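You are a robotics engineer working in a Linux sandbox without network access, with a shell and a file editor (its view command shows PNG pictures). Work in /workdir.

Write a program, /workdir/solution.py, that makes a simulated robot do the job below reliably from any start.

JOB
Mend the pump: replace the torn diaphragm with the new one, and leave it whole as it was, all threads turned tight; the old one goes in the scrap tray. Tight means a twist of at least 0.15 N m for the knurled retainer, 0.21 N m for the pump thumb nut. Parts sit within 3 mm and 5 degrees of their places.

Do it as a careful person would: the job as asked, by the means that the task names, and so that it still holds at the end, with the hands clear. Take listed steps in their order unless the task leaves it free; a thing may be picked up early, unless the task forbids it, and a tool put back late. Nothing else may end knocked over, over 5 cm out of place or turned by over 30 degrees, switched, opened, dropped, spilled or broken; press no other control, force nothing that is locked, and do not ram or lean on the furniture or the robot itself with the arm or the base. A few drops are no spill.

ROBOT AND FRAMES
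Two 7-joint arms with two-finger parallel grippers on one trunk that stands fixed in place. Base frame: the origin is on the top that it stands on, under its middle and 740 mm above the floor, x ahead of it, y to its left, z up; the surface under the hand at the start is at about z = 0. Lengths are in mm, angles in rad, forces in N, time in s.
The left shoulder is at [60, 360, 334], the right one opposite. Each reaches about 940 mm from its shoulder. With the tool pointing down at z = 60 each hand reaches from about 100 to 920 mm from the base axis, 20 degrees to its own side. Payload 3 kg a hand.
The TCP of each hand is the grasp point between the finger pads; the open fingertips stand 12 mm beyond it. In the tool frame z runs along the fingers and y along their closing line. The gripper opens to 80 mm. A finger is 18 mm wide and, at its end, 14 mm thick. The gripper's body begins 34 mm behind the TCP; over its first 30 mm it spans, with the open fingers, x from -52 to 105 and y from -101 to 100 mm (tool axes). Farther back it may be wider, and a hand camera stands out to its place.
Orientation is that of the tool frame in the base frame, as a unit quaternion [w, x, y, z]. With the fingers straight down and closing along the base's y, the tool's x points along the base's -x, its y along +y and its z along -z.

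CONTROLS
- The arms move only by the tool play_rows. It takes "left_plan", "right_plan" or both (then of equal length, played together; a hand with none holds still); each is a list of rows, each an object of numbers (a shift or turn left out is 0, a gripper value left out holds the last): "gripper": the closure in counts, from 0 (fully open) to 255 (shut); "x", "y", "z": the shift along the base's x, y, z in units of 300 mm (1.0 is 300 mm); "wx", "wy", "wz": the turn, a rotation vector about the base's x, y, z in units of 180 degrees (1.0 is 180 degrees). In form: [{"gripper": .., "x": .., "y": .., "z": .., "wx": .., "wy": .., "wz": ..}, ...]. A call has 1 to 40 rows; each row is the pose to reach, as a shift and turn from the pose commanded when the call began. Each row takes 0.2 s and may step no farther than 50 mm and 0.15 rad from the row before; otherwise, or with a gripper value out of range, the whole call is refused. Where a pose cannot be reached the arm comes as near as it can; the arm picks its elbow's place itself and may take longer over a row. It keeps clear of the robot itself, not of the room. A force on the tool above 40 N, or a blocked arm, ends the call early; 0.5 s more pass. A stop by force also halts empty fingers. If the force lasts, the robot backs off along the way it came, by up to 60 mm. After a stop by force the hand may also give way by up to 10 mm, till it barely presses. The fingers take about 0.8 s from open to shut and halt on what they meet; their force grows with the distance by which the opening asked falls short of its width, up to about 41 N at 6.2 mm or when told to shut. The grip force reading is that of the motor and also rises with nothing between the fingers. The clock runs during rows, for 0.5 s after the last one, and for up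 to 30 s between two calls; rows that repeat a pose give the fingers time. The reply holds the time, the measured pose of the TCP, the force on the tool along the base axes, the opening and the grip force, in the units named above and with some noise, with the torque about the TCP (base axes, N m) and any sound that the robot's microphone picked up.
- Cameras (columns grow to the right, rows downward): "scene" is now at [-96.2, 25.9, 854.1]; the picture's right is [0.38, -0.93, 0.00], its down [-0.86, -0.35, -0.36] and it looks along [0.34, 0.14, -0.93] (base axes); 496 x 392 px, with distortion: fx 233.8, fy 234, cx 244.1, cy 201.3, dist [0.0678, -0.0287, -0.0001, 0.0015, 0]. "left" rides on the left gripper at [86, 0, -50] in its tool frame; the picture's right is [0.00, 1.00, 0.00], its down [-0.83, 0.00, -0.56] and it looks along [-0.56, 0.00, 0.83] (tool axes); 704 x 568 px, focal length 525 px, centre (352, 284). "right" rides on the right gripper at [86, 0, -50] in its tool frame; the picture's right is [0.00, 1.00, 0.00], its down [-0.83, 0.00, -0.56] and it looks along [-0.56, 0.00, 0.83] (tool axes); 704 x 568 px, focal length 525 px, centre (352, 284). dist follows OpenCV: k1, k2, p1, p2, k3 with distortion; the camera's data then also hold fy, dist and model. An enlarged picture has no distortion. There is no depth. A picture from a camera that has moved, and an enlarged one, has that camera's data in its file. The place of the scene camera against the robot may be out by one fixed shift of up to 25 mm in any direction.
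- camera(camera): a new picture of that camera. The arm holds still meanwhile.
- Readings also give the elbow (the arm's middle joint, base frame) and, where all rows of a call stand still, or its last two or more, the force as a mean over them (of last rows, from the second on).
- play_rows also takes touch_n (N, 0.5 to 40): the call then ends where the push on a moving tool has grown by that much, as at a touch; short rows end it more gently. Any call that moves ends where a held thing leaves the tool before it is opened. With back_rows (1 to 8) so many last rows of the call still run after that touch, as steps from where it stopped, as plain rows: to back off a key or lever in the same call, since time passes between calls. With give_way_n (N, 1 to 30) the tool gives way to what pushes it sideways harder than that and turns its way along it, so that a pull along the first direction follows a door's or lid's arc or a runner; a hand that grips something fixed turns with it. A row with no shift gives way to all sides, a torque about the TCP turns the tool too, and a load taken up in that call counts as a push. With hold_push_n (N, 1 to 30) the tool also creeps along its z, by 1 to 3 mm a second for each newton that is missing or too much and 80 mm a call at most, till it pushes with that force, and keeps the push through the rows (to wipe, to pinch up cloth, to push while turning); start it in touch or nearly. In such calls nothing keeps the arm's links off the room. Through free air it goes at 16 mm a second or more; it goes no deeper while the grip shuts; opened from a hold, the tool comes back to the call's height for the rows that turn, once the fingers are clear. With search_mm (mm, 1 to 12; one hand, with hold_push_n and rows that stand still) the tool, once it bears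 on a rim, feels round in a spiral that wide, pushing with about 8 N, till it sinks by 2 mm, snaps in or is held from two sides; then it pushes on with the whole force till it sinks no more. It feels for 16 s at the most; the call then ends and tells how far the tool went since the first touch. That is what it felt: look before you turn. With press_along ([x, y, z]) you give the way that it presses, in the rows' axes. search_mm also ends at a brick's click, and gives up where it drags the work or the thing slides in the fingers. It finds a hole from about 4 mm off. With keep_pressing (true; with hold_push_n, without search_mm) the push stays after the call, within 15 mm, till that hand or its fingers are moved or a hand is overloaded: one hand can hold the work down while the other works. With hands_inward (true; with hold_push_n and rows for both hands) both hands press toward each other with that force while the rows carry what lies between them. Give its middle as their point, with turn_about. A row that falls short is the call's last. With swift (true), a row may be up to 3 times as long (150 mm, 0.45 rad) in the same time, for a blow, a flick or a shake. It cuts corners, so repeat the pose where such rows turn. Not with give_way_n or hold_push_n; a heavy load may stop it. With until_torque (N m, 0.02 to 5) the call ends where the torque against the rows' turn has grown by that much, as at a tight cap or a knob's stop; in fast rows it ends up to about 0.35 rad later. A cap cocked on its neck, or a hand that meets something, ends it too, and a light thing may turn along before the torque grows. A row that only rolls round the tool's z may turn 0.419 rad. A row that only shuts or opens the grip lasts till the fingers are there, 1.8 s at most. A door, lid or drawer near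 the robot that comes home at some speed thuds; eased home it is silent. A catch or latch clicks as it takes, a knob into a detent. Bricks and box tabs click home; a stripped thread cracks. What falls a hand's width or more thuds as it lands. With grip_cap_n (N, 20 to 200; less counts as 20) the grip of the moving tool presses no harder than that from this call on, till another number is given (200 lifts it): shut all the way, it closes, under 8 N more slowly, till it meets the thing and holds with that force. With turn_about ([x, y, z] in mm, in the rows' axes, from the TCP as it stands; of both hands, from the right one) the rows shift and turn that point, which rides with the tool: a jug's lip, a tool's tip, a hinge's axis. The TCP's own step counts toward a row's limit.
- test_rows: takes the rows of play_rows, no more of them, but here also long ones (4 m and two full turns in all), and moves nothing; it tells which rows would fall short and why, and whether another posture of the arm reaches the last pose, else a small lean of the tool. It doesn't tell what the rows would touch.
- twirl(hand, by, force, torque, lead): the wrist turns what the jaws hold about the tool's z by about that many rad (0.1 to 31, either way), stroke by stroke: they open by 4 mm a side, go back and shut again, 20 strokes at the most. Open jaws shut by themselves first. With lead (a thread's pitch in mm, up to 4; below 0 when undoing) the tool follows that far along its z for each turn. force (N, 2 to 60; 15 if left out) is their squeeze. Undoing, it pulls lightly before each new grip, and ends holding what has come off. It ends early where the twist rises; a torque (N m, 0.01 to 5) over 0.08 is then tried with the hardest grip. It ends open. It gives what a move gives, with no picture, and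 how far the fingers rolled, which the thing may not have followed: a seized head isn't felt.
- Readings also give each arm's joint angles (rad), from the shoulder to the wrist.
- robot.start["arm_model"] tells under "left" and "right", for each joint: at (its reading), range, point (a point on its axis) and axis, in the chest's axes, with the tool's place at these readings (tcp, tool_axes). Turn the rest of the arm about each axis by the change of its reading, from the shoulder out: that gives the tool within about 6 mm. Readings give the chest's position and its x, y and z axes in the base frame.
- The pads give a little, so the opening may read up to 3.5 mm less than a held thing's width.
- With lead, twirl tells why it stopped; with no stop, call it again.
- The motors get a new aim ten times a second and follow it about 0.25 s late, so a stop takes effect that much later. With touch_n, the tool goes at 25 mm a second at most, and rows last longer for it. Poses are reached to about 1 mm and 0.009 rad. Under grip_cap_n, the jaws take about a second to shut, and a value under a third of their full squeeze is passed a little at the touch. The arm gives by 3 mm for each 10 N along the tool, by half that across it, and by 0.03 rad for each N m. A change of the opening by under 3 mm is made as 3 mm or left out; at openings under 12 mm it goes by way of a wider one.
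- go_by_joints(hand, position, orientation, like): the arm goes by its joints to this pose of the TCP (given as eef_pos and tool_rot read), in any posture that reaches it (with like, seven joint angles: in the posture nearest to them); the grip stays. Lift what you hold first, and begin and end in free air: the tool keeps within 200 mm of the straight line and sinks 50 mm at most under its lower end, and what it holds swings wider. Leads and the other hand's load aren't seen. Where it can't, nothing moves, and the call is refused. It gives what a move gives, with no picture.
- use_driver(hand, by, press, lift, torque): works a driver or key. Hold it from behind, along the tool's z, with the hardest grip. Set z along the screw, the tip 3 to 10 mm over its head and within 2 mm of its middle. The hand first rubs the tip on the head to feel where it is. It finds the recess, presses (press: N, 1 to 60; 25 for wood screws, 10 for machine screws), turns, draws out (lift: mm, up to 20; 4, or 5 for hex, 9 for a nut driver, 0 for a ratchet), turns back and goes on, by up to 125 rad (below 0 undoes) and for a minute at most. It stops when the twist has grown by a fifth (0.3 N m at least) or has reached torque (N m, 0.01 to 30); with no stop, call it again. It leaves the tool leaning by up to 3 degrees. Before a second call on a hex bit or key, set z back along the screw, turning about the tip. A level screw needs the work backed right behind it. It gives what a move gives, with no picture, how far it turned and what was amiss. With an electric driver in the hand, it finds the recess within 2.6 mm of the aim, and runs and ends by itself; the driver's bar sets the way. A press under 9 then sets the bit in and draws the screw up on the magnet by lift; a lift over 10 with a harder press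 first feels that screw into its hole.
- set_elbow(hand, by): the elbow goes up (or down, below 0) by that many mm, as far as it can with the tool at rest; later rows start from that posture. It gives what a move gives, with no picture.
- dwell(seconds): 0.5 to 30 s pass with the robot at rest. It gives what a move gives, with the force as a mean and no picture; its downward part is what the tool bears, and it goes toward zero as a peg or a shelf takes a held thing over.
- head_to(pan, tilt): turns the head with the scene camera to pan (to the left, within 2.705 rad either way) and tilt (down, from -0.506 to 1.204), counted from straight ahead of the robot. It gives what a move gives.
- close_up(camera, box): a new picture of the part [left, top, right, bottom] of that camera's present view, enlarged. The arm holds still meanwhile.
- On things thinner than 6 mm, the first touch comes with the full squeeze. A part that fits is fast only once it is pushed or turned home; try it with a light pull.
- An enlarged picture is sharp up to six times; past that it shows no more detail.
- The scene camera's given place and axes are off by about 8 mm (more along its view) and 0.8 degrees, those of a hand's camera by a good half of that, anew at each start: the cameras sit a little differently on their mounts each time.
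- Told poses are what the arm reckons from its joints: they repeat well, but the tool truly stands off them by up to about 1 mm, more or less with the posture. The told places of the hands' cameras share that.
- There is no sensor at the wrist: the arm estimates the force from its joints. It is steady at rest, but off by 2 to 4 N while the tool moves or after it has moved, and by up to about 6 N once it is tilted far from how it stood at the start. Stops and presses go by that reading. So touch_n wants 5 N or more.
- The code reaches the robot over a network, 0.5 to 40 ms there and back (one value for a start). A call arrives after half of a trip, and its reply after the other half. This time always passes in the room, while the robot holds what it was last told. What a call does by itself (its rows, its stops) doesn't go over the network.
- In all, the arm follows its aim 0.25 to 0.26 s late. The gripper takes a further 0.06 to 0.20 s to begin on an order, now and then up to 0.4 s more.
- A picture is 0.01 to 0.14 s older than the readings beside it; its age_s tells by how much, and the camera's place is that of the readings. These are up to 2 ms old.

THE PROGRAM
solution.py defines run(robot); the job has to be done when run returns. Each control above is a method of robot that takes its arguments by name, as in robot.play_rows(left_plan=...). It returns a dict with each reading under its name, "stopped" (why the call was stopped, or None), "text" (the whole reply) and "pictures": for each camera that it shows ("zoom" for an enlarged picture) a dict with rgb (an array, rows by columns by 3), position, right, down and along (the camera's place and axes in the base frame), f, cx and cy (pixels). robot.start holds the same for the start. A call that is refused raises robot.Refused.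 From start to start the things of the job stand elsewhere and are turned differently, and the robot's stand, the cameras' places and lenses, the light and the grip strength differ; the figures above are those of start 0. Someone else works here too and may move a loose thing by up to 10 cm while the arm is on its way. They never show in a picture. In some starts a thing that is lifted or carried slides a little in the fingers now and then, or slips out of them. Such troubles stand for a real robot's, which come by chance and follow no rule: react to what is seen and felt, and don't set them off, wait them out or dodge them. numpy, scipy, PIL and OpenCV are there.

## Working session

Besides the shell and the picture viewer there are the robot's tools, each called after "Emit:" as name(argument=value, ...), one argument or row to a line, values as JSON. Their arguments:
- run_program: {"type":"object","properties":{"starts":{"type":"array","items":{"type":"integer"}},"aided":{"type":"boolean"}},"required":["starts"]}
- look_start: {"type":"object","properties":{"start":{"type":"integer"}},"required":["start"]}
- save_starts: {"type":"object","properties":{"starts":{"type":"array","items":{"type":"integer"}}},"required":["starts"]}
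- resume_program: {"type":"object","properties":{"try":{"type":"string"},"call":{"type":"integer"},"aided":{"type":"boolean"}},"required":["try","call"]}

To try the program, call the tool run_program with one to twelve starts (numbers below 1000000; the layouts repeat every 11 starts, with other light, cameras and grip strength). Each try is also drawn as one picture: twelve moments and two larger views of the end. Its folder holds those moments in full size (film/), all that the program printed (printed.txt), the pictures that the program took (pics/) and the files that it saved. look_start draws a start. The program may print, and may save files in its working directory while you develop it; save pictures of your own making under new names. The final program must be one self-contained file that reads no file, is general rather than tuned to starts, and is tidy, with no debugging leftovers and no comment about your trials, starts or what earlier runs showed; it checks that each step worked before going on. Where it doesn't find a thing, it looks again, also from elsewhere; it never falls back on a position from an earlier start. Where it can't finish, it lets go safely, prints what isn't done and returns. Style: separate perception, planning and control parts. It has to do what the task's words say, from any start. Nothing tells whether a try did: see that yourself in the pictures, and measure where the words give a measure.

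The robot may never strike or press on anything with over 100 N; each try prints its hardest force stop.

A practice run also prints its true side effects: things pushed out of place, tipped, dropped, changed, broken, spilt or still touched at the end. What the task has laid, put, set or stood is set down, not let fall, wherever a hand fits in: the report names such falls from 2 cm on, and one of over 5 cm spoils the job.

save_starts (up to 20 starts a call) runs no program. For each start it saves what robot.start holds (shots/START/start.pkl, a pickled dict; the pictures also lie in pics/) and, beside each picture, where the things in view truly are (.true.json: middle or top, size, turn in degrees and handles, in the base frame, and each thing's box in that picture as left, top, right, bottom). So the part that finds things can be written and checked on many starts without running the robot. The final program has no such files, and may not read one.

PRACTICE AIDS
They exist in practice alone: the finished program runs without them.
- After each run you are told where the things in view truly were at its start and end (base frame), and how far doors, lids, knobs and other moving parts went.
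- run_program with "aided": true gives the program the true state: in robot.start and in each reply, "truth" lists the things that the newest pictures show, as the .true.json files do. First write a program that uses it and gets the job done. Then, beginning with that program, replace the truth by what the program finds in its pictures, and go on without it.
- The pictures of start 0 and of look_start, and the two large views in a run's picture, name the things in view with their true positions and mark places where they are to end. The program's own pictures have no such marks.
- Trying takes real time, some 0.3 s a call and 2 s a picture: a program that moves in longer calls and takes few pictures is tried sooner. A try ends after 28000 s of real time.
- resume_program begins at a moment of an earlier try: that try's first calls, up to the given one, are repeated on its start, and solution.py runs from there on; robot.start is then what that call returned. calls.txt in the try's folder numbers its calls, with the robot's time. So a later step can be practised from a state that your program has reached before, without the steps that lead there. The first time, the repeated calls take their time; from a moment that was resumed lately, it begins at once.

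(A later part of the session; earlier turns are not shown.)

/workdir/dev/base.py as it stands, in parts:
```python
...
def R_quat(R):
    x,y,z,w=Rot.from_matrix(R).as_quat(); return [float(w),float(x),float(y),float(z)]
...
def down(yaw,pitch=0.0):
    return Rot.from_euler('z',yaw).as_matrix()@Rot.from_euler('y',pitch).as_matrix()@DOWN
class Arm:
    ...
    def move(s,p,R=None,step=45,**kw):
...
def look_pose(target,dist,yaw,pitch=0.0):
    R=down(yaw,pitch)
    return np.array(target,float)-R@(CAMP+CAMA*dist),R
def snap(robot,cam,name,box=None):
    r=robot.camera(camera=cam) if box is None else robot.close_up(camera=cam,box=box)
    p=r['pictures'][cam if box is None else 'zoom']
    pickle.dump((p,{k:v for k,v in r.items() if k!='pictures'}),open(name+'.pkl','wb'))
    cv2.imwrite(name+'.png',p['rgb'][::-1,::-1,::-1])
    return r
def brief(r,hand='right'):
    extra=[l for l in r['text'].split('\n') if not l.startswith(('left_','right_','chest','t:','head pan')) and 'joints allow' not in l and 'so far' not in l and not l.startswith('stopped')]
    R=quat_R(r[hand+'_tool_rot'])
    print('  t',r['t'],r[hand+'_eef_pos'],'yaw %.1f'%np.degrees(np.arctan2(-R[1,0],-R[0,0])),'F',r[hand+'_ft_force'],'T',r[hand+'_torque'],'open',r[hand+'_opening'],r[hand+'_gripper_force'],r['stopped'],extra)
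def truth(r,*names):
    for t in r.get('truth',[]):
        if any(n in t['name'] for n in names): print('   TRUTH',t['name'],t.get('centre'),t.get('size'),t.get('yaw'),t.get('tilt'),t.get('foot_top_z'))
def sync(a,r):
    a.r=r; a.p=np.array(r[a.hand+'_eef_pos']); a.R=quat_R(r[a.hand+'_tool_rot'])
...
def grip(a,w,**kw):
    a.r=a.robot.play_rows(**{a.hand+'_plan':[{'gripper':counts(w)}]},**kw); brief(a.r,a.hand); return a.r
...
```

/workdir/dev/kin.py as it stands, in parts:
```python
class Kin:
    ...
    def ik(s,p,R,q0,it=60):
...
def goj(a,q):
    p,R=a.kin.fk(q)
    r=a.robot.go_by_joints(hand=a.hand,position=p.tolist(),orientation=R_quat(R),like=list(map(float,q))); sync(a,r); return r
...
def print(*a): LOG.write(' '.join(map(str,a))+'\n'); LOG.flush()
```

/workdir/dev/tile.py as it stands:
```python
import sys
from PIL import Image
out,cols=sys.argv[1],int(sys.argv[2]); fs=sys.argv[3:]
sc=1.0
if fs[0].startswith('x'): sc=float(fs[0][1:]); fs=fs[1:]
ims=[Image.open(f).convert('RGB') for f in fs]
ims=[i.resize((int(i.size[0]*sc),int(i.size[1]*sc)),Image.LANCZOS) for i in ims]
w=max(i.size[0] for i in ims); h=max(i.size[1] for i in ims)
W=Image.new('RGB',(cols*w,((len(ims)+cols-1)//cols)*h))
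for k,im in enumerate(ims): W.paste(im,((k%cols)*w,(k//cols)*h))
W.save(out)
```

View /tmp/a.png

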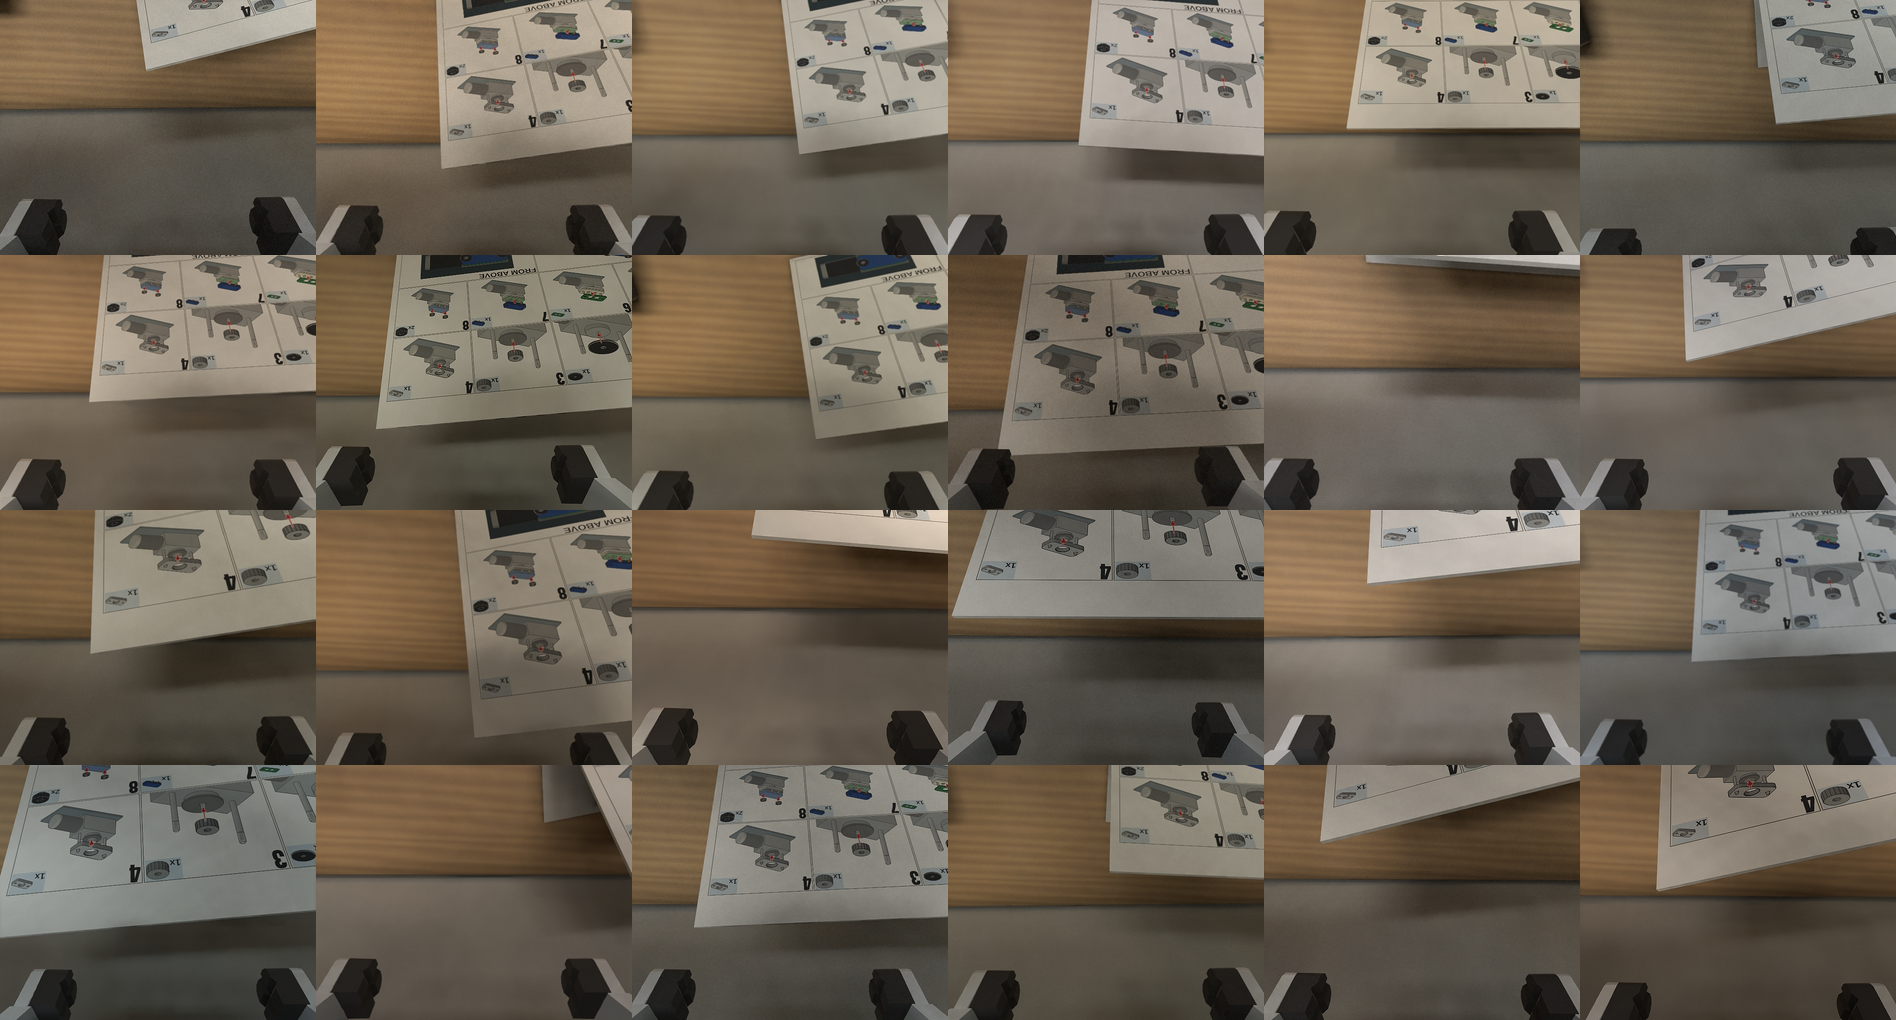

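```bash
cd /workdir && cat dev/base.py dev/kin.py dev/exp.py > solution.py && cat >> solution.py <<'E'
def run(robot):
    a=Arm(robot,'left'); a.kin=Kin(robot.start,'left'); rng=np.random.default_rng(0)
    B=np.array([60,360.]); az=0.8
    for sign in (1,-1):
        p=np.r_[B+250*np.array([np.cos(az),np.sin(az)]),130]; R=down(az+np.pi)
        q=a.kin.ik(p,R,[-az+sign*0.3,0.1,0,2.8,sign*2.6,0.1,0.9 if sign>0 else -1.0]); print('ik',q)
        try: r=goj(a,q); brief(r,'left'); print(r['left_joint angles'])
        except robot.Refused as e: print('refused',e); continue
        snap(robot,'left','f%d'%sign); snap(robot,'scene','s%d'%sign)
        for xy in [(159,479),(160,484),(182,499),(210,470),(221,490),(234,503)]:
            d=np.array(xy)-B; az2=np.arctan2(d[1],d[0])
            for tilt in (0,0.25):
                R=Rot.from_rotvec(tilt*np.array([-np.sin(az2),np.cos(az2),0])).as_matrix()@down(az2+np.pi)
                rows=a.rows(np.r_[xy,30],R,step=30)
                t=robot.test_rows(left_plan=rows); print(xy,tilt,len(rows),t['text'][:500])
        try: r=robot.go_by_joints(hand='left',position=[350,500,380],orientation=R_quat(down(0.3)),like=robot.start['left_joint angles']); sync(a,r); brief(r,'left')
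        except robot.Refused as e: print('refused',e)
E
```

```text
(no output)
```

Emit:
run_program(
  starts=[1],
  aided=true,
)

```text
start 1: the program crashed; ended at 0 s after 0 calls; force stops 0; side effects: none; picture: runs/016_start1/film.png
truly, at the start (base frame, mm): pump body middle [144.0, 142.0, 71.0], turned -76.0 degrees; new diaphragm middle [160.0, 484.0, 22.0], turned -108.0 degrees; chamber plate middle [133.0, 185.0, 90.0], turned -76.0 degrees; head gasket middle [133.0, 185.0, 109.0], turned -76.0 degrees; pump head middle [123.0, 183.0, 121.0], turned -76.0 degrees; pump thumb nut middle [123.0, 228.0, 139.0], turned -76.0 degrees; pump thumb nut middle [144.0, 143.0, 139.0], turned -76.0 degrees; pump scrap top [182.0, -117.0, 4.0], turned -102.0 degrees; pump leaflet middle [478.0, 218.0, 133.0], turned -80.0 degrees
truly, at the end (base frame, mm): pump body middle [144.0, 142.0, 71.0], turned -76.0 degrees; new diaphragm middle [160.0, 484.0, 22.0], turned -108.0 degrees; chamber plate middle [133.0, 185.0, 90.0], turned -76.0 degrees; head gasket middle [133.0, 185.0, 109.0], turned -76.0 degrees; pump head middle [123.0, 183.0, 121.0], turned -76.0 degrees; pump thumb nut middle [123.0, 228.0, 139.0], turned -76.0 degrees; pump thumb nut middle [144.0, 143.0, 139.0], turned -76.0 degrees; pump scrap top [182.0, -117.0, 4.0], turned -102.0 degrees; pump leaflet middle [478.0, 218.0, 133.0], turned -80.0 degrees
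Traceback (most recent call last):
  File "solution.py", line 127, in run
    try: r=goj(a,q); brief(r,'left'); print(r['left_joint angles'])
           ~~~^^^^^
  File "solution.py", line 76, in goj
    p,R=a.kin.fk(q)
        ~~~~~~~~^^^
  File "solution.py", line 64, in fk
    def fk(s,q): return s.chain(q)[2:]
                        ~~~~~~~^^^
  File "solution.py", line 60, in chain
    for p,a,d in zip(s.pt,s.ax,np.array(q)-s.at):
                               ~~~~~~~~~~~^~~~~
TypeError: unsupported operand type(s) for -: 'NoneType' and 'float'
```

```bash
cd /workdir && cat > /tmp/ik2.py <<'E'
import sys,pickle,numpy as np
src=open('dev/base.py').read()+open('dev/kin.py').read().split('LOG=')[0]
exec(src)
st=pickle.load(open('shots/1/start.pkl','rb'))
k=Kin(st,'left')
rng=np.random.default_rng(0)
B=np.array([60,360.]); az=0.8
for r in (155,200,250,300,350):
  for z in (30,70,130):
      R=down(az+np.pi); best=[]
      for i in range(60):
        s=rng.choice([-1,1])
        q=k.ik(np.r_[B+r*np.array([np.cos(az),np.sin(az)]),z],R,np.array([-az,0.25,0,2.85,2.6*s,0,0.9*s])+rng.normal(0,0.3,7))
        if q is not None: best.append((np.minimum(q-k.range[:,0],k.range[:,1]-q).min(),q))
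      best.sort(key=lambda b:-b[0])
      print(r,z,len(best),[(float(round(b[0],2)),b[1].round(2).tolist()) for b in best[:2]])
E
python3 /tmp/ik2.py
```

```text
155 30 59 [(0.12, [-1.04, 0.23, 0.02, 2.92, -2.74, 0.01, -0.62]), (0.12, [-1.05, 0.23, 0.02, 2.92, -2.74, 0.01, -0.63])]
155 70 7 [(0.08, [-0.16, 0.07, -0.81, 2.95, -2.78, -0.15, -0.53]), (0.08, [-1.55, 0.08, 0.97, 2.96, 2.7, -0.15, 0.65])]
155 130 24 [(0.07, [-1.58, -0.27, 0.6, 2.97, -2.77, -0.42, -0.54]), (0.07, [-1.62, -0.27, 0.63, 2.97, -2.74, -0.42, -0.57])]
200 30 60 [(0.24, [-0.72, 0.28, 0.13, 2.8, 2.62, -0.07, 0.72]), (0.23, [-0.71, 0.28, 0.13, 2.81, 2.59, -0.07, 0.77])]
200 70 50 [(0.21, [-1.35, 0.16, 0.74, 2.83, 2.63, -0.22, 0.68]), (0.2, [-0.19, 0.16, -0.82, 2.84, -2.57, -0.22, -0.76])]
200 130 15 [(0.11, [-2.11, -0.25, 1.11, 2.85, -2.61, -0.46, -0.69]), (0.09, [1.18, 0.18, -2.12, 2.83, -2.77, -0.44, -0.48])]
250 30 60 [(0.37, [-0.92, 0.35, 0.31, 2.67, 2.49, -0.18, 0.81]), (0.37, [-0.93, 0.35, 0.32, 2.67, 2.48, -0.18, 0.82])]
250 70 52 [(0.27, [-1.3, 0.26, 0.66, 2.68, 2.59, -0.3, 0.68]), (0.27, [-0.28, 0.26, -0.68, 2.68, -2.57, -0.3, -0.69])]
250 130 14 [(0.07, [0.57, 0.26, -1.54, 2.69, -2.58, -0.51, -0.68]), (0.06, [-2.67, -0.15, 1.76, 2.66, -2.8, -0.47, -0.41])]
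300 30 59 [(0.3, [-1.03, 0.44, 0.36, 2.49, 2.56, -0.28, 0.67]), (0.3, [-1.03, 0.44, 0.37, 2.49, 2.56, -0.28, 0.67])]
300 70 50 [(0.2, [-0.38, 0.35, -0.54, 2.5, -2.65, -0.38, -0.56]), (0.2, [-0.37, 0.35, -0.56, 2.51, -2.63, -0.38, -0.58])]
300 130 9 [(0.05, [-1.62, 0.23, 0.93, 2.5, 2.77, -0.53, 0.42]), (0.04, [-1.64, 0.24, 0.96, 2.5, 2.75, -0.53, 0.44])]
350 30 51 [(0.26, [-1.25, 0.3, 0.26, 2.78, -0.78, 0.11, -2.56]), (0.2, [-1.04, 0.53, 0.34, 2.31, 2.66, -0.37, 0.52])]
350 70 49 [(0.18, [-1.45, 0.12, 0.56, 2.86, -0.34, 0.19, -2.9]), (0.18, [-1.41, 0.12, 0.53, 2.86, -0.32, 0.19, -2.92])]
350 130 6 [(0.16, [-0.1, -0.19, -0.79, 2.88, -0.33, 0.42, -2.91]), (0.16, [-0.22, -0.17, -0.64, 2.88, -0.26, 0.41, -2.96])]
```

```bash
cd /workdir && cat dev/base.py dev/kin.py dev/exp.py > solution.py && cat >> solution.py <<'E'
def run(robot):
    a=Arm(robot,'left'); a.kin=Kin(robot.start,'left'); rng=np.random.default_rng(0)
    B=np.array([60,360.]); az=0.8
    for sign,seed in ((1,[-1.3, 0.26, 0.66, 2.68, 2.59, -0.3, 0.68]),(-1,[-0.28, 0.26, -0.68, 2.68, -2.57, -0.3, -0.69])):
        p=np.r_[B+250*np.array([np.cos(az),np.sin(az)]),95]; R=down(az+np.pi)
        q=a.kin.ik(p,R,seed); print('ik',q)
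        if q is None: continue
        a.move([340,600,330],down(1.0))
        try: r=goj(a,q); brief(r,'left'); print(r['left_joint angles'])
        except robot.Refused as e: print('refused',e); continue
        snap(robot,'left','f%d'%sign); snap(robot,'scene','s%d'%sign)
        for xy in [(159,479),(160,484),(182,499),(210,470),(221,490),(234,503)]:
            d=np.array(xy)-B; az2=np.arctan2(d[1],d[0])
            for tilt in (0,0.25):
                R=Rot.from_rotvec(tilt*np.array([-np.sin(az2),np.cos(az2),0])).as_matrix()@down(az2+np.pi)
                rows=a.rows(np.r_[xy,30],R,step=30)
                t=robot.test_rows(left_plan=rows); print(xy,tilt,len(rows),t['text'][:500])
        try: r=robot.go_by_joints(hand='left',position=[350,550,380],orientation=R_quat(down(0.3)),like=robot.start['left_joint angles']); sync(a,r); brief(r,'left')
        except robot.Refused as e: print('refused',e)
E
```

```text
(no output)
```

Emit:
run_program(
  starts=[1],
  aided=true,
)

```text
start 1: the program ran to its end; ended at 22 s after 34 calls; force stops 0; side effects: none; picture: runs/017_start1/film.png
truly, at the start (base frame, mm): pump body middle [144.0, 142.0, 71.0], turned -76.0 degrees; new diaphragm middle [160.0, 484.0, 22.0], turned -108.0 degrees; chamber plate middle [133.0, 185.0, 90.0], turned -76.0 degrees; head gasket middle [133.0, 185.0, 109.0], turned -76.0 degrees; pump head middle [123.0, 183.0, 121.0], turned -76.0 degrees; pump thumb nut middle [123.0, 228.0, 139.0], turned -76.0 degrees; pump thumb nut middle [144.0, 143.0, 139.0], turned -76.0 degrees; pump scrap top [182.0, -117.0, 4.0], turned -102.0 degrees; pump leaflet middle [478.0, 218.0, 133.0], turned -80.0 degrees
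truly, at the end (base frame, mm): pump body middle [144.0, 142.0, 71.0], turned -76.0 degrees; new diaphragm middle [160.0, 484.0, 22.0], turned -108.0 degrees; chamber plate middle [133.0, 185.0, 90.0], turned -76.0 degrees; head gasket middle [133.0, 185.0, 109.0], turned -76.0 degrees; pump head middle [123.0, 183.0, 121.0], turned -76.0 degrees; pump thumb nut middle [123.0, 228.0, 139.0], turned -76.0 degrees; pump thumb nut middle [144.0, 143.0, 139.0], turned -76.0 degrees; pump scrap top [182.0, -117.0, 4.0], turned -102.0 degrees; pump leaflet middle [478.0, 218.0, 133.0], turned -80.0 degrees; red hose plug middle [354.0, 692.0, 15.0], turned -180.0 degrees; red hose plug middle [316.0, 692.0, 15.0], turned 0.0 degrees; blue hose plug middle [388.0, 692.0, 15.0], turned -177.0 degrees; blue hose plug middle [426.0, 692.0, 15.0], turned -179.0 degrees; green hose plug middle [460.0, 692.0, 15.0], turned -179.0 degrees; green hose plug middle [498.0, 692.0, 15.0], turned 0.0 degrees; spares board middle [139.0, 533.0, 14.0], turned -108.0 degrees
```

```bash
cd /workdir && cat runs/017_start1/log.txt
```

```text
ik [-1.50299557  0.19560325  0.82675792  2.66691718  2.73319735 -0.36910184
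  0.49768867]
move left [340 600 330] -> [340.2 599.9 330. ] None [-0.583, -0.557, -0.117, 2.616, -0.07, 1.082, 0.358]
  t 6.6 [233.7, 538.8, 95.1] yaw -134.4 F [-0.8, 1.4, -0.1] T [-0.13, -0.13, 0.18] open 80.0 0.1 None []
[-1.557, 0.204, 0.892, 2.674, 2.693, -0.372, 0.545]
(159, 479) 0 4 every row is in reach
(159, 479) 0.25 4 every row is in reach
(160, 484) 0 4 every row is in reach
(160, 484) 0.25 4 every row is in reach
(182, 499) 0 4 every row is in reach
(182, 499) 0.25 4 every row is in reach
(210, 470) 0 4 every row is in reach
(210, 470) 0.25 4 every row is in reach
(221, 490) 0 3 every row is in reach
(221, 490) 0.25 3 every row is in reach
(234, 503) 0 3 every row is in reach
(234, 503) 0.25 3 every row is in reach
  t 11.5 [349.4, 550.1, 379.4] yaw 17.2 F [0.8, -1.6, -0.8] T [0.31, -0.05, 0.0] open 80.0 0.0 None []
ik [-0.07774075  0.19901781 -0.84886413  2.6686233  -2.71905871 -0.37050069
 -0.51362043]
move left [340 600 330] -> [340.7 599.8 330.3] None [-0.569, -0.553, -0.129, 2.611, -0.075, 1.089, 0.358]
  t 17.3 [233.5, 539.2, 94.9] yaw -134.5 F [2.0, 0.1, 0.7] T [0.04, 0.22, 0.03] open 80.0 0.0 None []
[-0.059, 0.202, -0.876, 2.674, -2.695, -0.368, -0.55]
(159, 479) 0 4 every row is in reach
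(159, 479) 0.25 4 every row is in reach
(160, 484) 0 4 every row is in reach
(160, 484) 0.25 4 every row is in reach
(182, 499) 0 4 every row is in reach
(182, 499) 0.25 4 every row is in reach
(210, 470) 0 4 every row is in reach
(210, 470) 0.25 4 every row is in reach
(221, 490) 0 3 every row is in reach
(221, 490) 0.25 3 every row is in reach
(234, 503) 0 3 every row is in reach
(234, 503) 0.25 3 every row is in reach
  t 21.9 [350.0, 549.8, 379.8] yaw 17.1 F [-1.5, 0.5, -0.5] T [0.03, -0.3, -0.04] open 80.0 0.0 None []
```

```bash
cd /workdir; python3 dev/tile.py /tmp/a.png 2 runs/017_start1/f1.png runs/017_start1/s1.png
```

```text
(no output)
```

View /tmp/a.png

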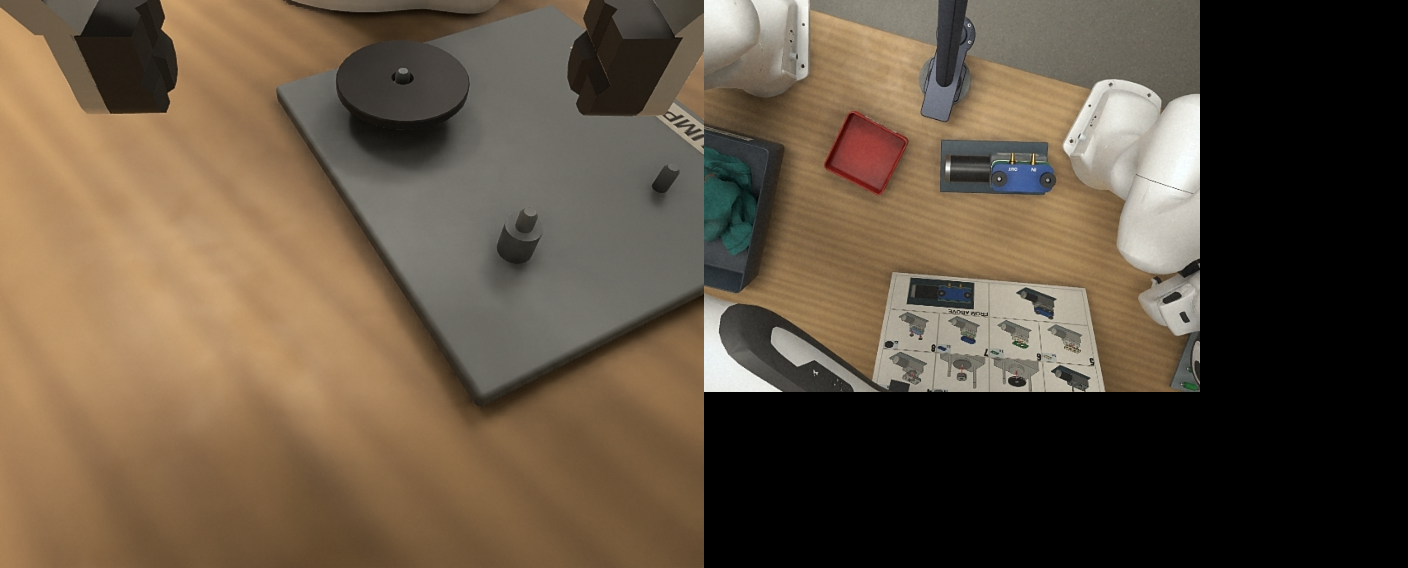

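View /workdir/runs/017_start1/film.png

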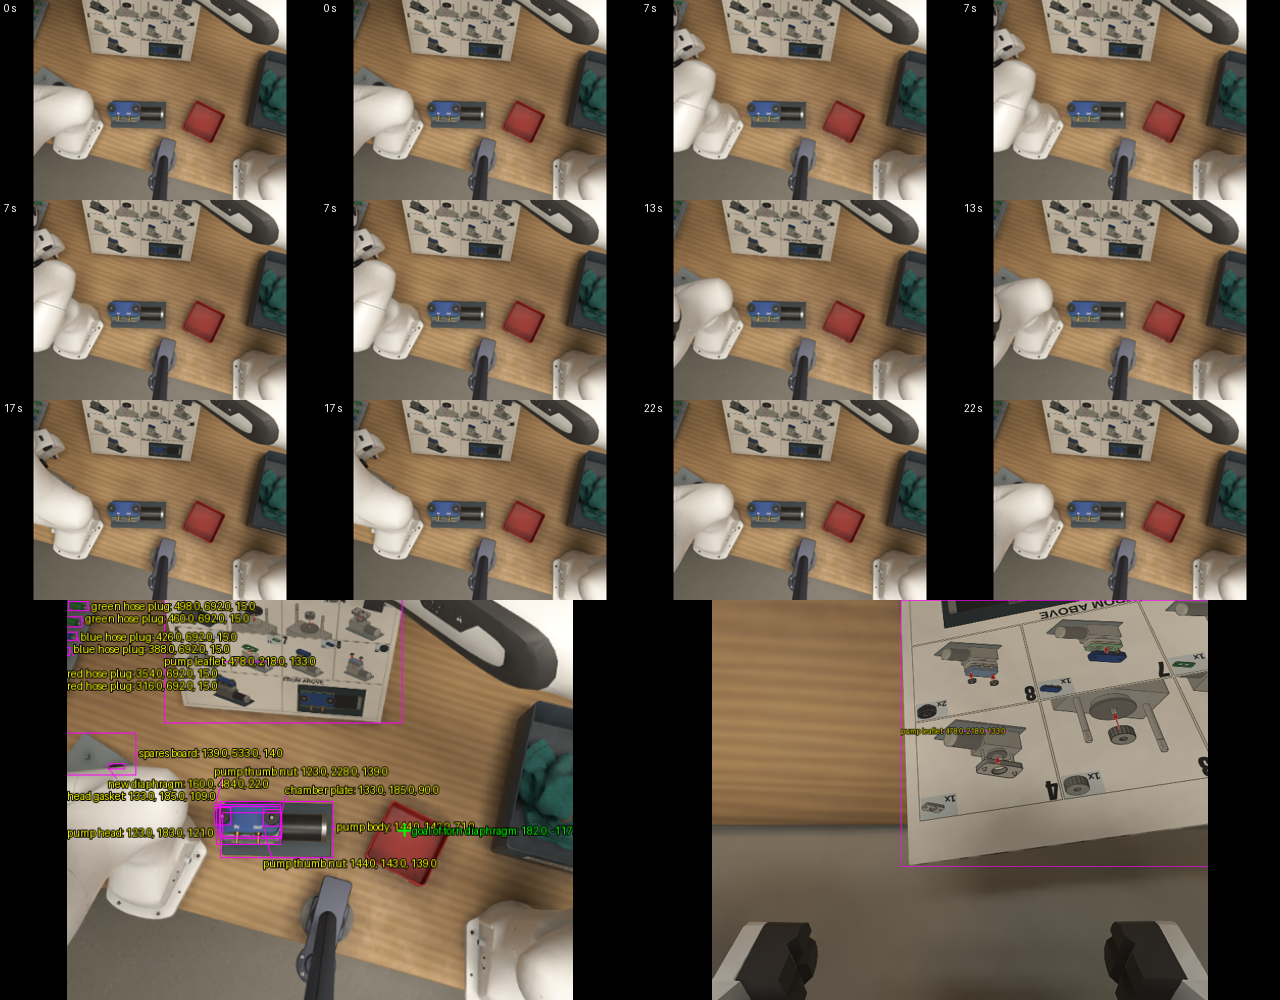

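```bash
cd /workdir && python3 dev/tile.py /tmp/a.png 3 x0.85 runs/012_start8/{full_t,head_t,gasket_t}.png runs/013_start8/{valve_t,chamber_t,bare_t}.png; python3 dev/tile.py /tmp/b.png 4 x0.7 runs/012_start8/{full_h,head_h,head_up,nut0_up}.png runs/013_start8/{gasket_up,valve_up,chamber_up,bare_h,park270_-110,park540_-130}.png runs/014_start8/{ret_up,torn_up}.png
```

```text
(no output)
```

View /tmp/a.png

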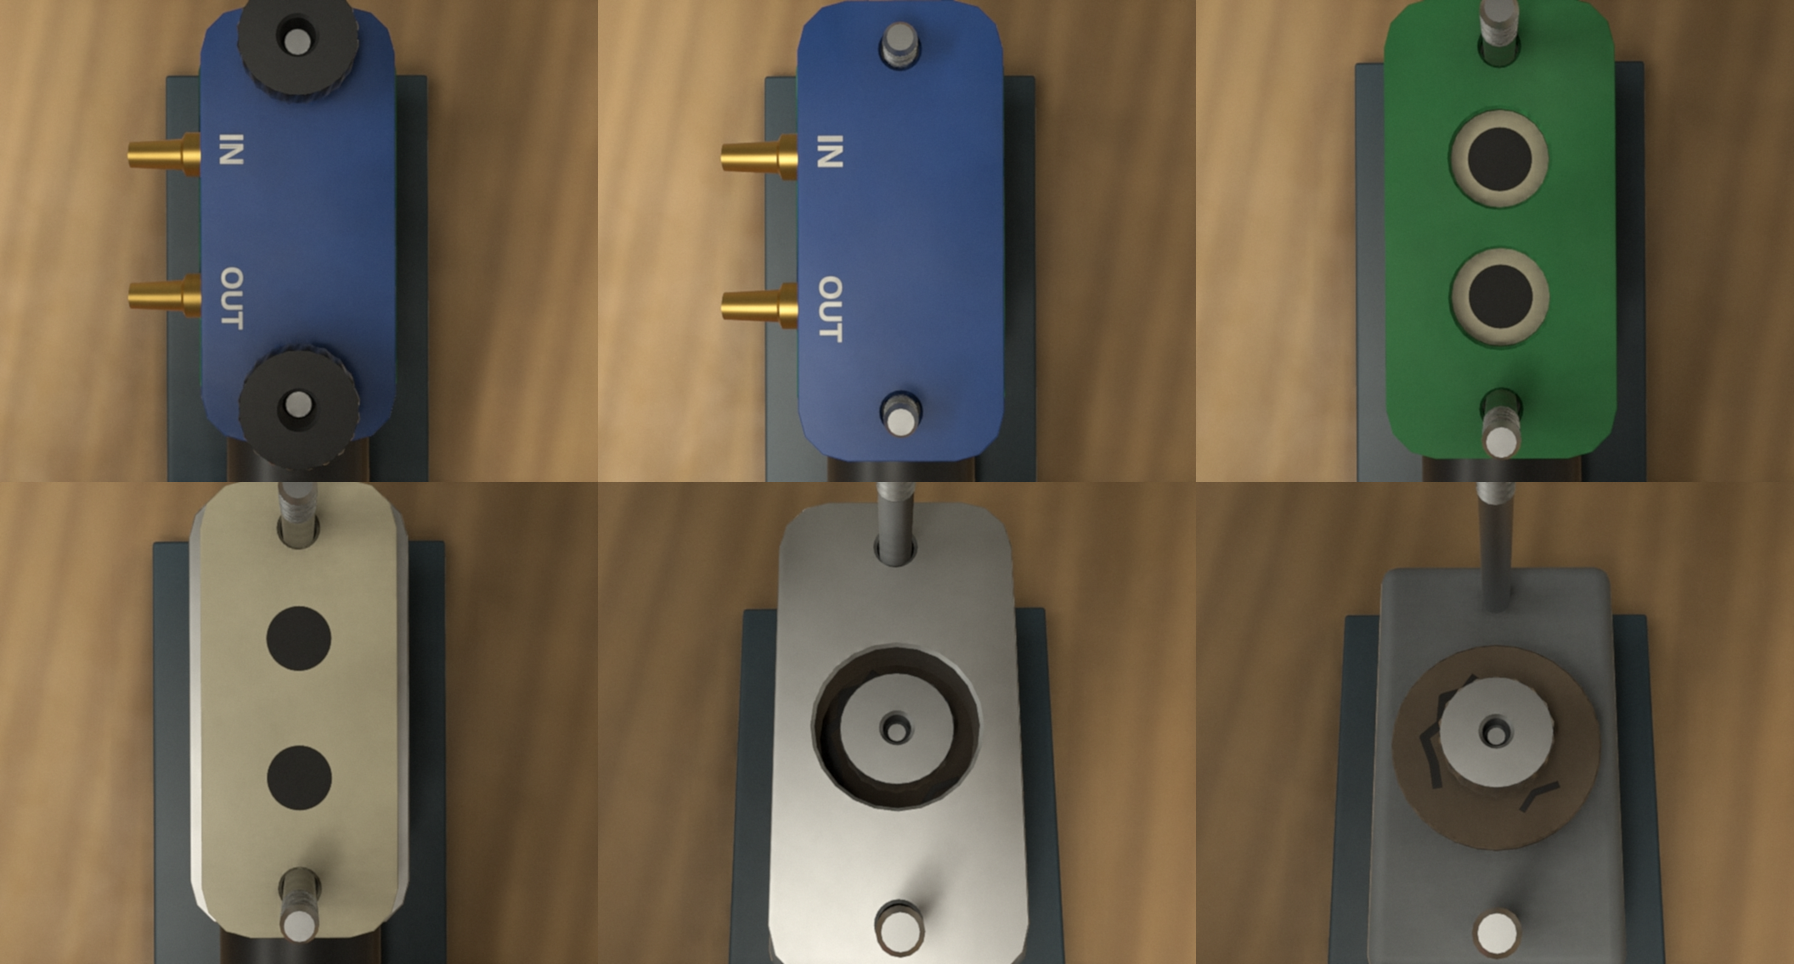

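View /tmp/b.png

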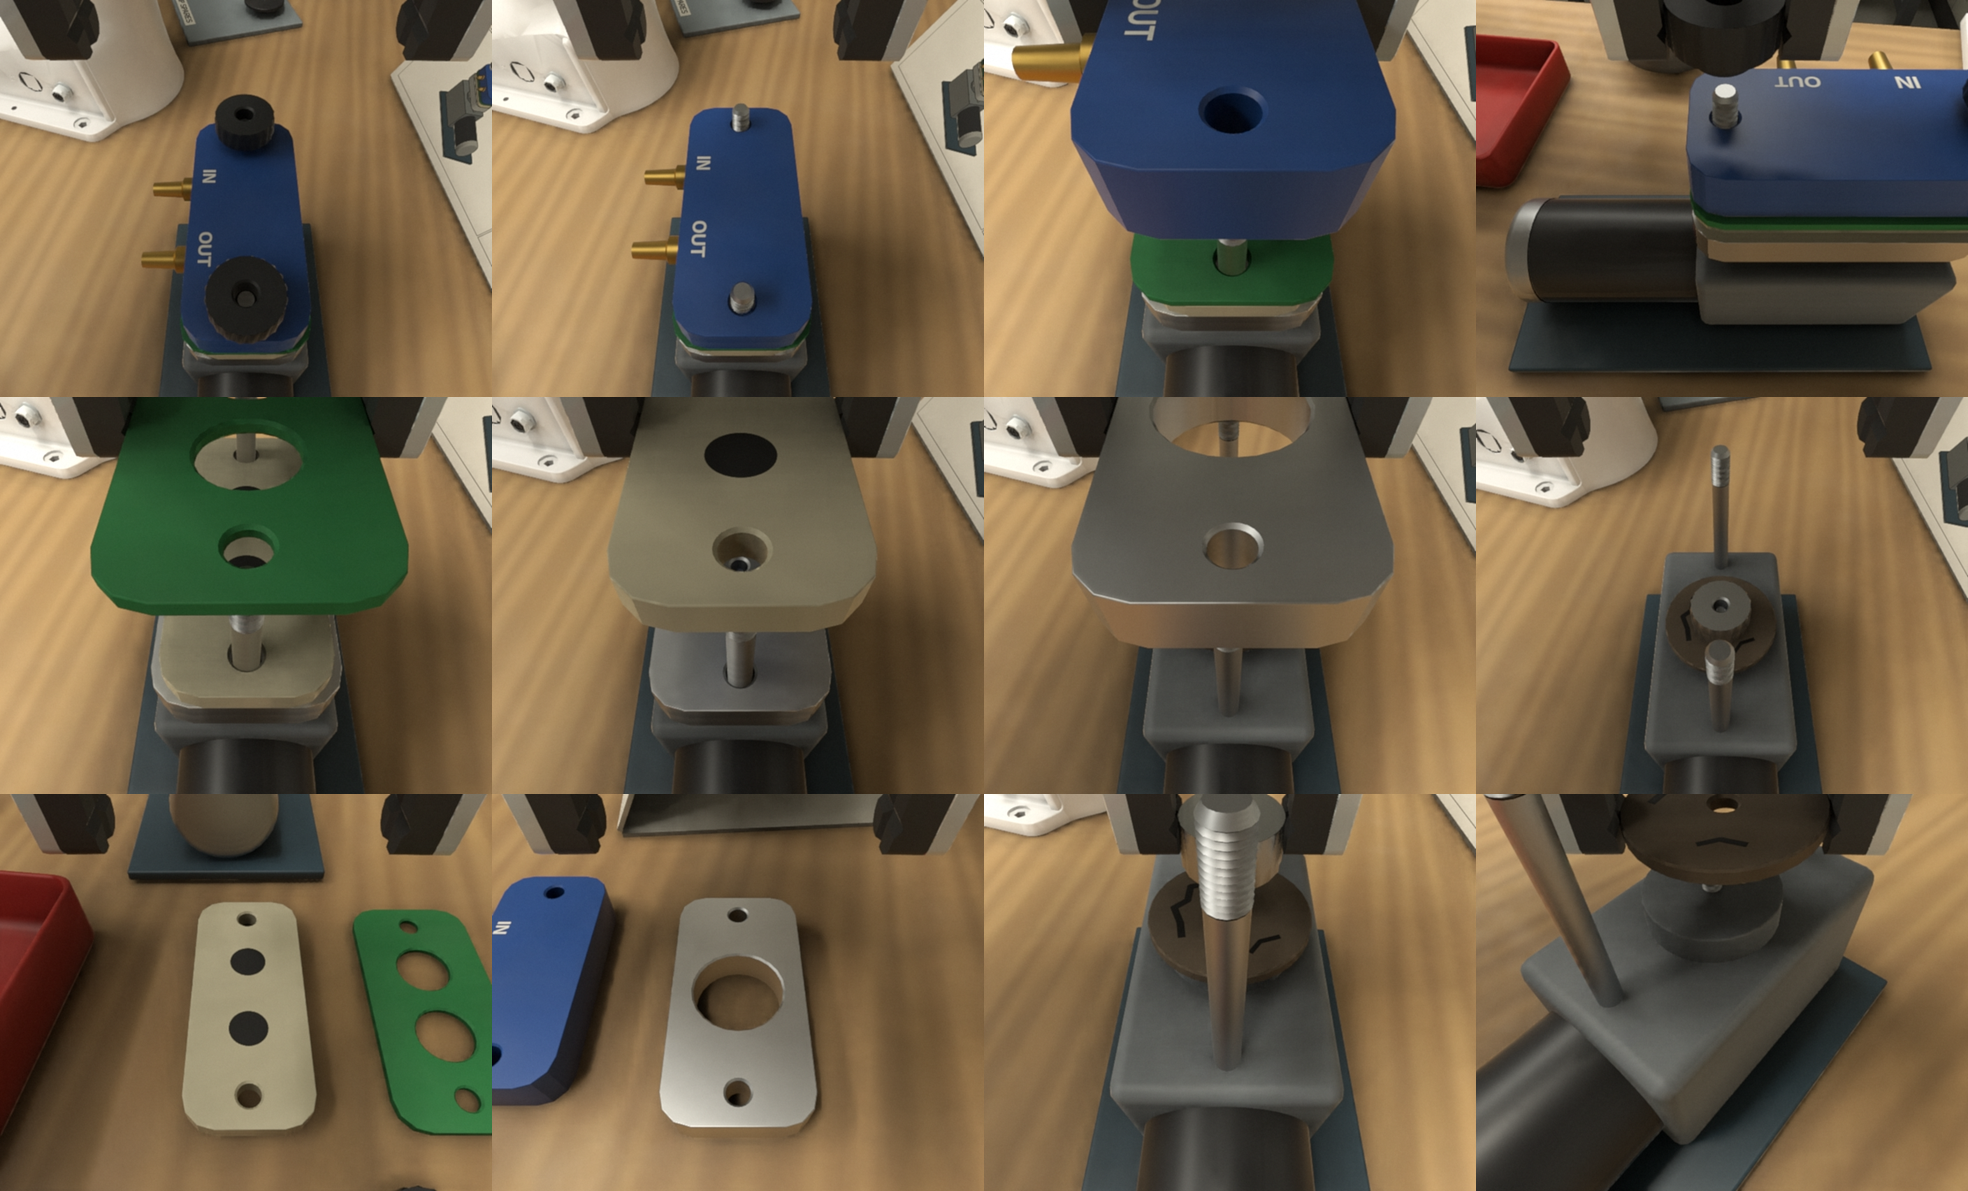

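```bash
cd /workdir && python3 - <<'E'
import pickle,glob
for s in (0,1,2,3,4,5,12,33):
    st=pickle.load(open(f'shots/{s}/start.pkl','rb'))
    print(s,[{k:(v if k not in('rgb','position','right','down','along') else 0) for k,v in st['pictures'][c].items() if k not in('rgb','position','right','down','along')} for c in('left','right')])
E
cat dev/base.py dev/kin.py dev/exp.py > solution.py && cat >> solution.py <<'E'
KNOWN={}
def see(robot,cam,name):
    r=snap(robot,cam,name)
    for t in r.get('truth',[]): KNOWN[t['name']]=t
    truth(r,'new diaph','scrap','chamber'); return r
def mv(a,p,R=None,**kw):
    r=a.move(p,R,**kw)
    if r['stopped'] or 'heard' in r['text'] or 'sound' in r['text']: brief(r,a.hand)
    return r
def run(robot):
    for t in robot.start.get('truth',[]): KNOWN[t['name']]=t
    L=Arm(robot,'left'); L.kin=Kin(robot.start,'left'); a=Arm(robot,'right'); B=np.array([60,360.])
    mv(L,[330,610,380],down(0.6))
    for n,c in (('A',(250,170)),('B',(400,-130))):
        p,R=look_pose([*c,0],490,0,0.595); mv(a,p,R); see(robot,'right','survey'+n)
    t=KNOWN['chamber plate']; c=np.array(t['centre'][:2]); th=np.radians(t['yaw']); u=np.array([np.cos(th),np.sin(th)])
    g=c+125*u; mv(a,[*g,260],down(th+np.pi)); see(robot,'right','motor')
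    print('TEST motor',robot.test_rows(right_plan=a.rows([*g,38],a.R,step=30))['text'][:600])
    mv(a,[350,-100,330],down(1.0)); mv(a,[380,-430,330],down(0))
    mv(L,[330,610,330],down(-0.9)); mv(L,[330,610,330],down(-2.35)); see(robot,'left','board'); qhigh=L.r['left_joint angles']
    d=np.array(KNOWN['new diaphragm']['centre'][:2]); az=np.arctan2(*(d-B)[::-1]); e=np.array([np.cos(az),np.sin(az)])
    p=np.r_[B+250*e,95]
    q=L.kin.ik(p,down(az+np.pi),[-0.07+0.8-az,0.2,-0.85,2.67,-2.72,-0.37,-0.51]); print('ik',q)
    r=goj(L,q); brief(r,'left'); see(robot,'left','l0')
    for k,dy in enumerate((0.6,-0.6,0)):
        mv(L,[*d,85],down(az+np.pi+dy)); see(robot,'left','l%d'%(k+1))
    d=np.array(KNOWN['new diaphragm']['centre'][:2])
    mv(L,[*d,31],step=15); grip(L,40); see(robot,'left','lgrip'); mv(L,[*d,60],step=8); brief(L.r,'left'); mv(L,p); see(robot,'left','lup')
    r=goj(L,qhigh); brief(r,'left'); mv(L,[330,610,330],down(-0.9)); mv(L,[400,250,340],down(-0.9)); mv(L,[400,-120,330],down(-0.9)); mv(L,[400,-120,30]); see(robot,'left','ldown'); mv(L,[400,-120,10],touch_n=6); brief(L.r,'left')
    mv(L,L.p+Z*1); grip(L,70); mv(L,[400,-120,100]); see(robot,'left','lput'); mv(L,[400,-120,340]); mv(L,[330,610,380],down(0.6))
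    mv(a,[400,-120,330],down(1.6))
    for k,spot in enumerate([(480,-100),(400,-140),(470,-120)]):
        d=np.array(KNOWN['new diaphragm']['centre'][:2])
        mv(a,[*d,100]); see(robot,'right','h%d'%k)
        d=np.array(KNOWN['new diaphragm']['centre'][:2])
        if k==0:
            mv(a,[*d,20]); mv(a,[*d,8],touch_n=6); brief(a.r); zt=a.r['right_eef_pos'][2]; mv(a,[*d,13.5]); 
            for dd in (0.3,0.3,-0.3,-0.3): mv(a,a.p+[dd,dd,0])
        else: mv(a,[*d,25]); mv(a,[*d,13.5],step=5)
        grip(a,40); mv(a,[*d,170]); brief(a.r); mv(a,[*spot,170]); see(robot,'right','up%d'%k); mv(a,[*spot,25]); mv(a,[*spot,14],step=5); brief(a.r); grip(a,80); mv(a,[*spot,100]); see(robot,'right','put%d'%k)
E
```

```text
0 [{'f': 525.3, 'cx': 352.0, 'cy': 284.0, 'age_s': 0.042}, {'f': 525.3, 'cx': 352.0, 'cy': 284.0, 'age_s': 0.039}]
1 [{'f': 525.3, 'cx': 352.0, 'cy': 284.0, 'age_s': 0.112}, {'f': 525.3, 'cx': 352.0, 'cy': 284.0, 'age_s': 0.121}]
2 [{'f': 525.3, 'cx': 352.0, 'cy': 284.0, 'age_s': 0.051}, {'f': 525.3, 'cx': 352.0, 'cy': 284.0, 'age_s': 0.048}]
3 [{'f': 525.3, 'cx': 352.0, 'cy': 284.0, 'age_s': 0.024}, {'f': 525.3, 'cx': 352.0, 'cy': 284.0, 'age_s': 0.017}]
4 [{'f': 525.3, 'cx': 352.0, 'cy': 284.0, 'age_s': 0.046}, {'f': 525.3, 'cx': 352.0, 'cy': 284.0, 'age_s': 0.042}]
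5 [{'f': 525.3, 'cx': 352.0, 'cy': 284.0, 'age_s': 0.026}, {'f': 525.3, 'cx': 352.0, 'cy': 284.0, 'age_s': 0.035}]
12 [{'f': 525.3, 'cx': 352.0, 'cy': 284.0, 'age_s': 0.015}, {'f': 525.3, 'cx': 352.0, 'cy': 284.0, 'age_s': 0.046}]
33 [{'f': 525.3, 'cx': 352.0, 'cy': 284.0, 'age_s': 0.044}, {'f': 525.3, 'cx': 352.0, 'cy': 284.0, 'age_s': 0.04}]
```

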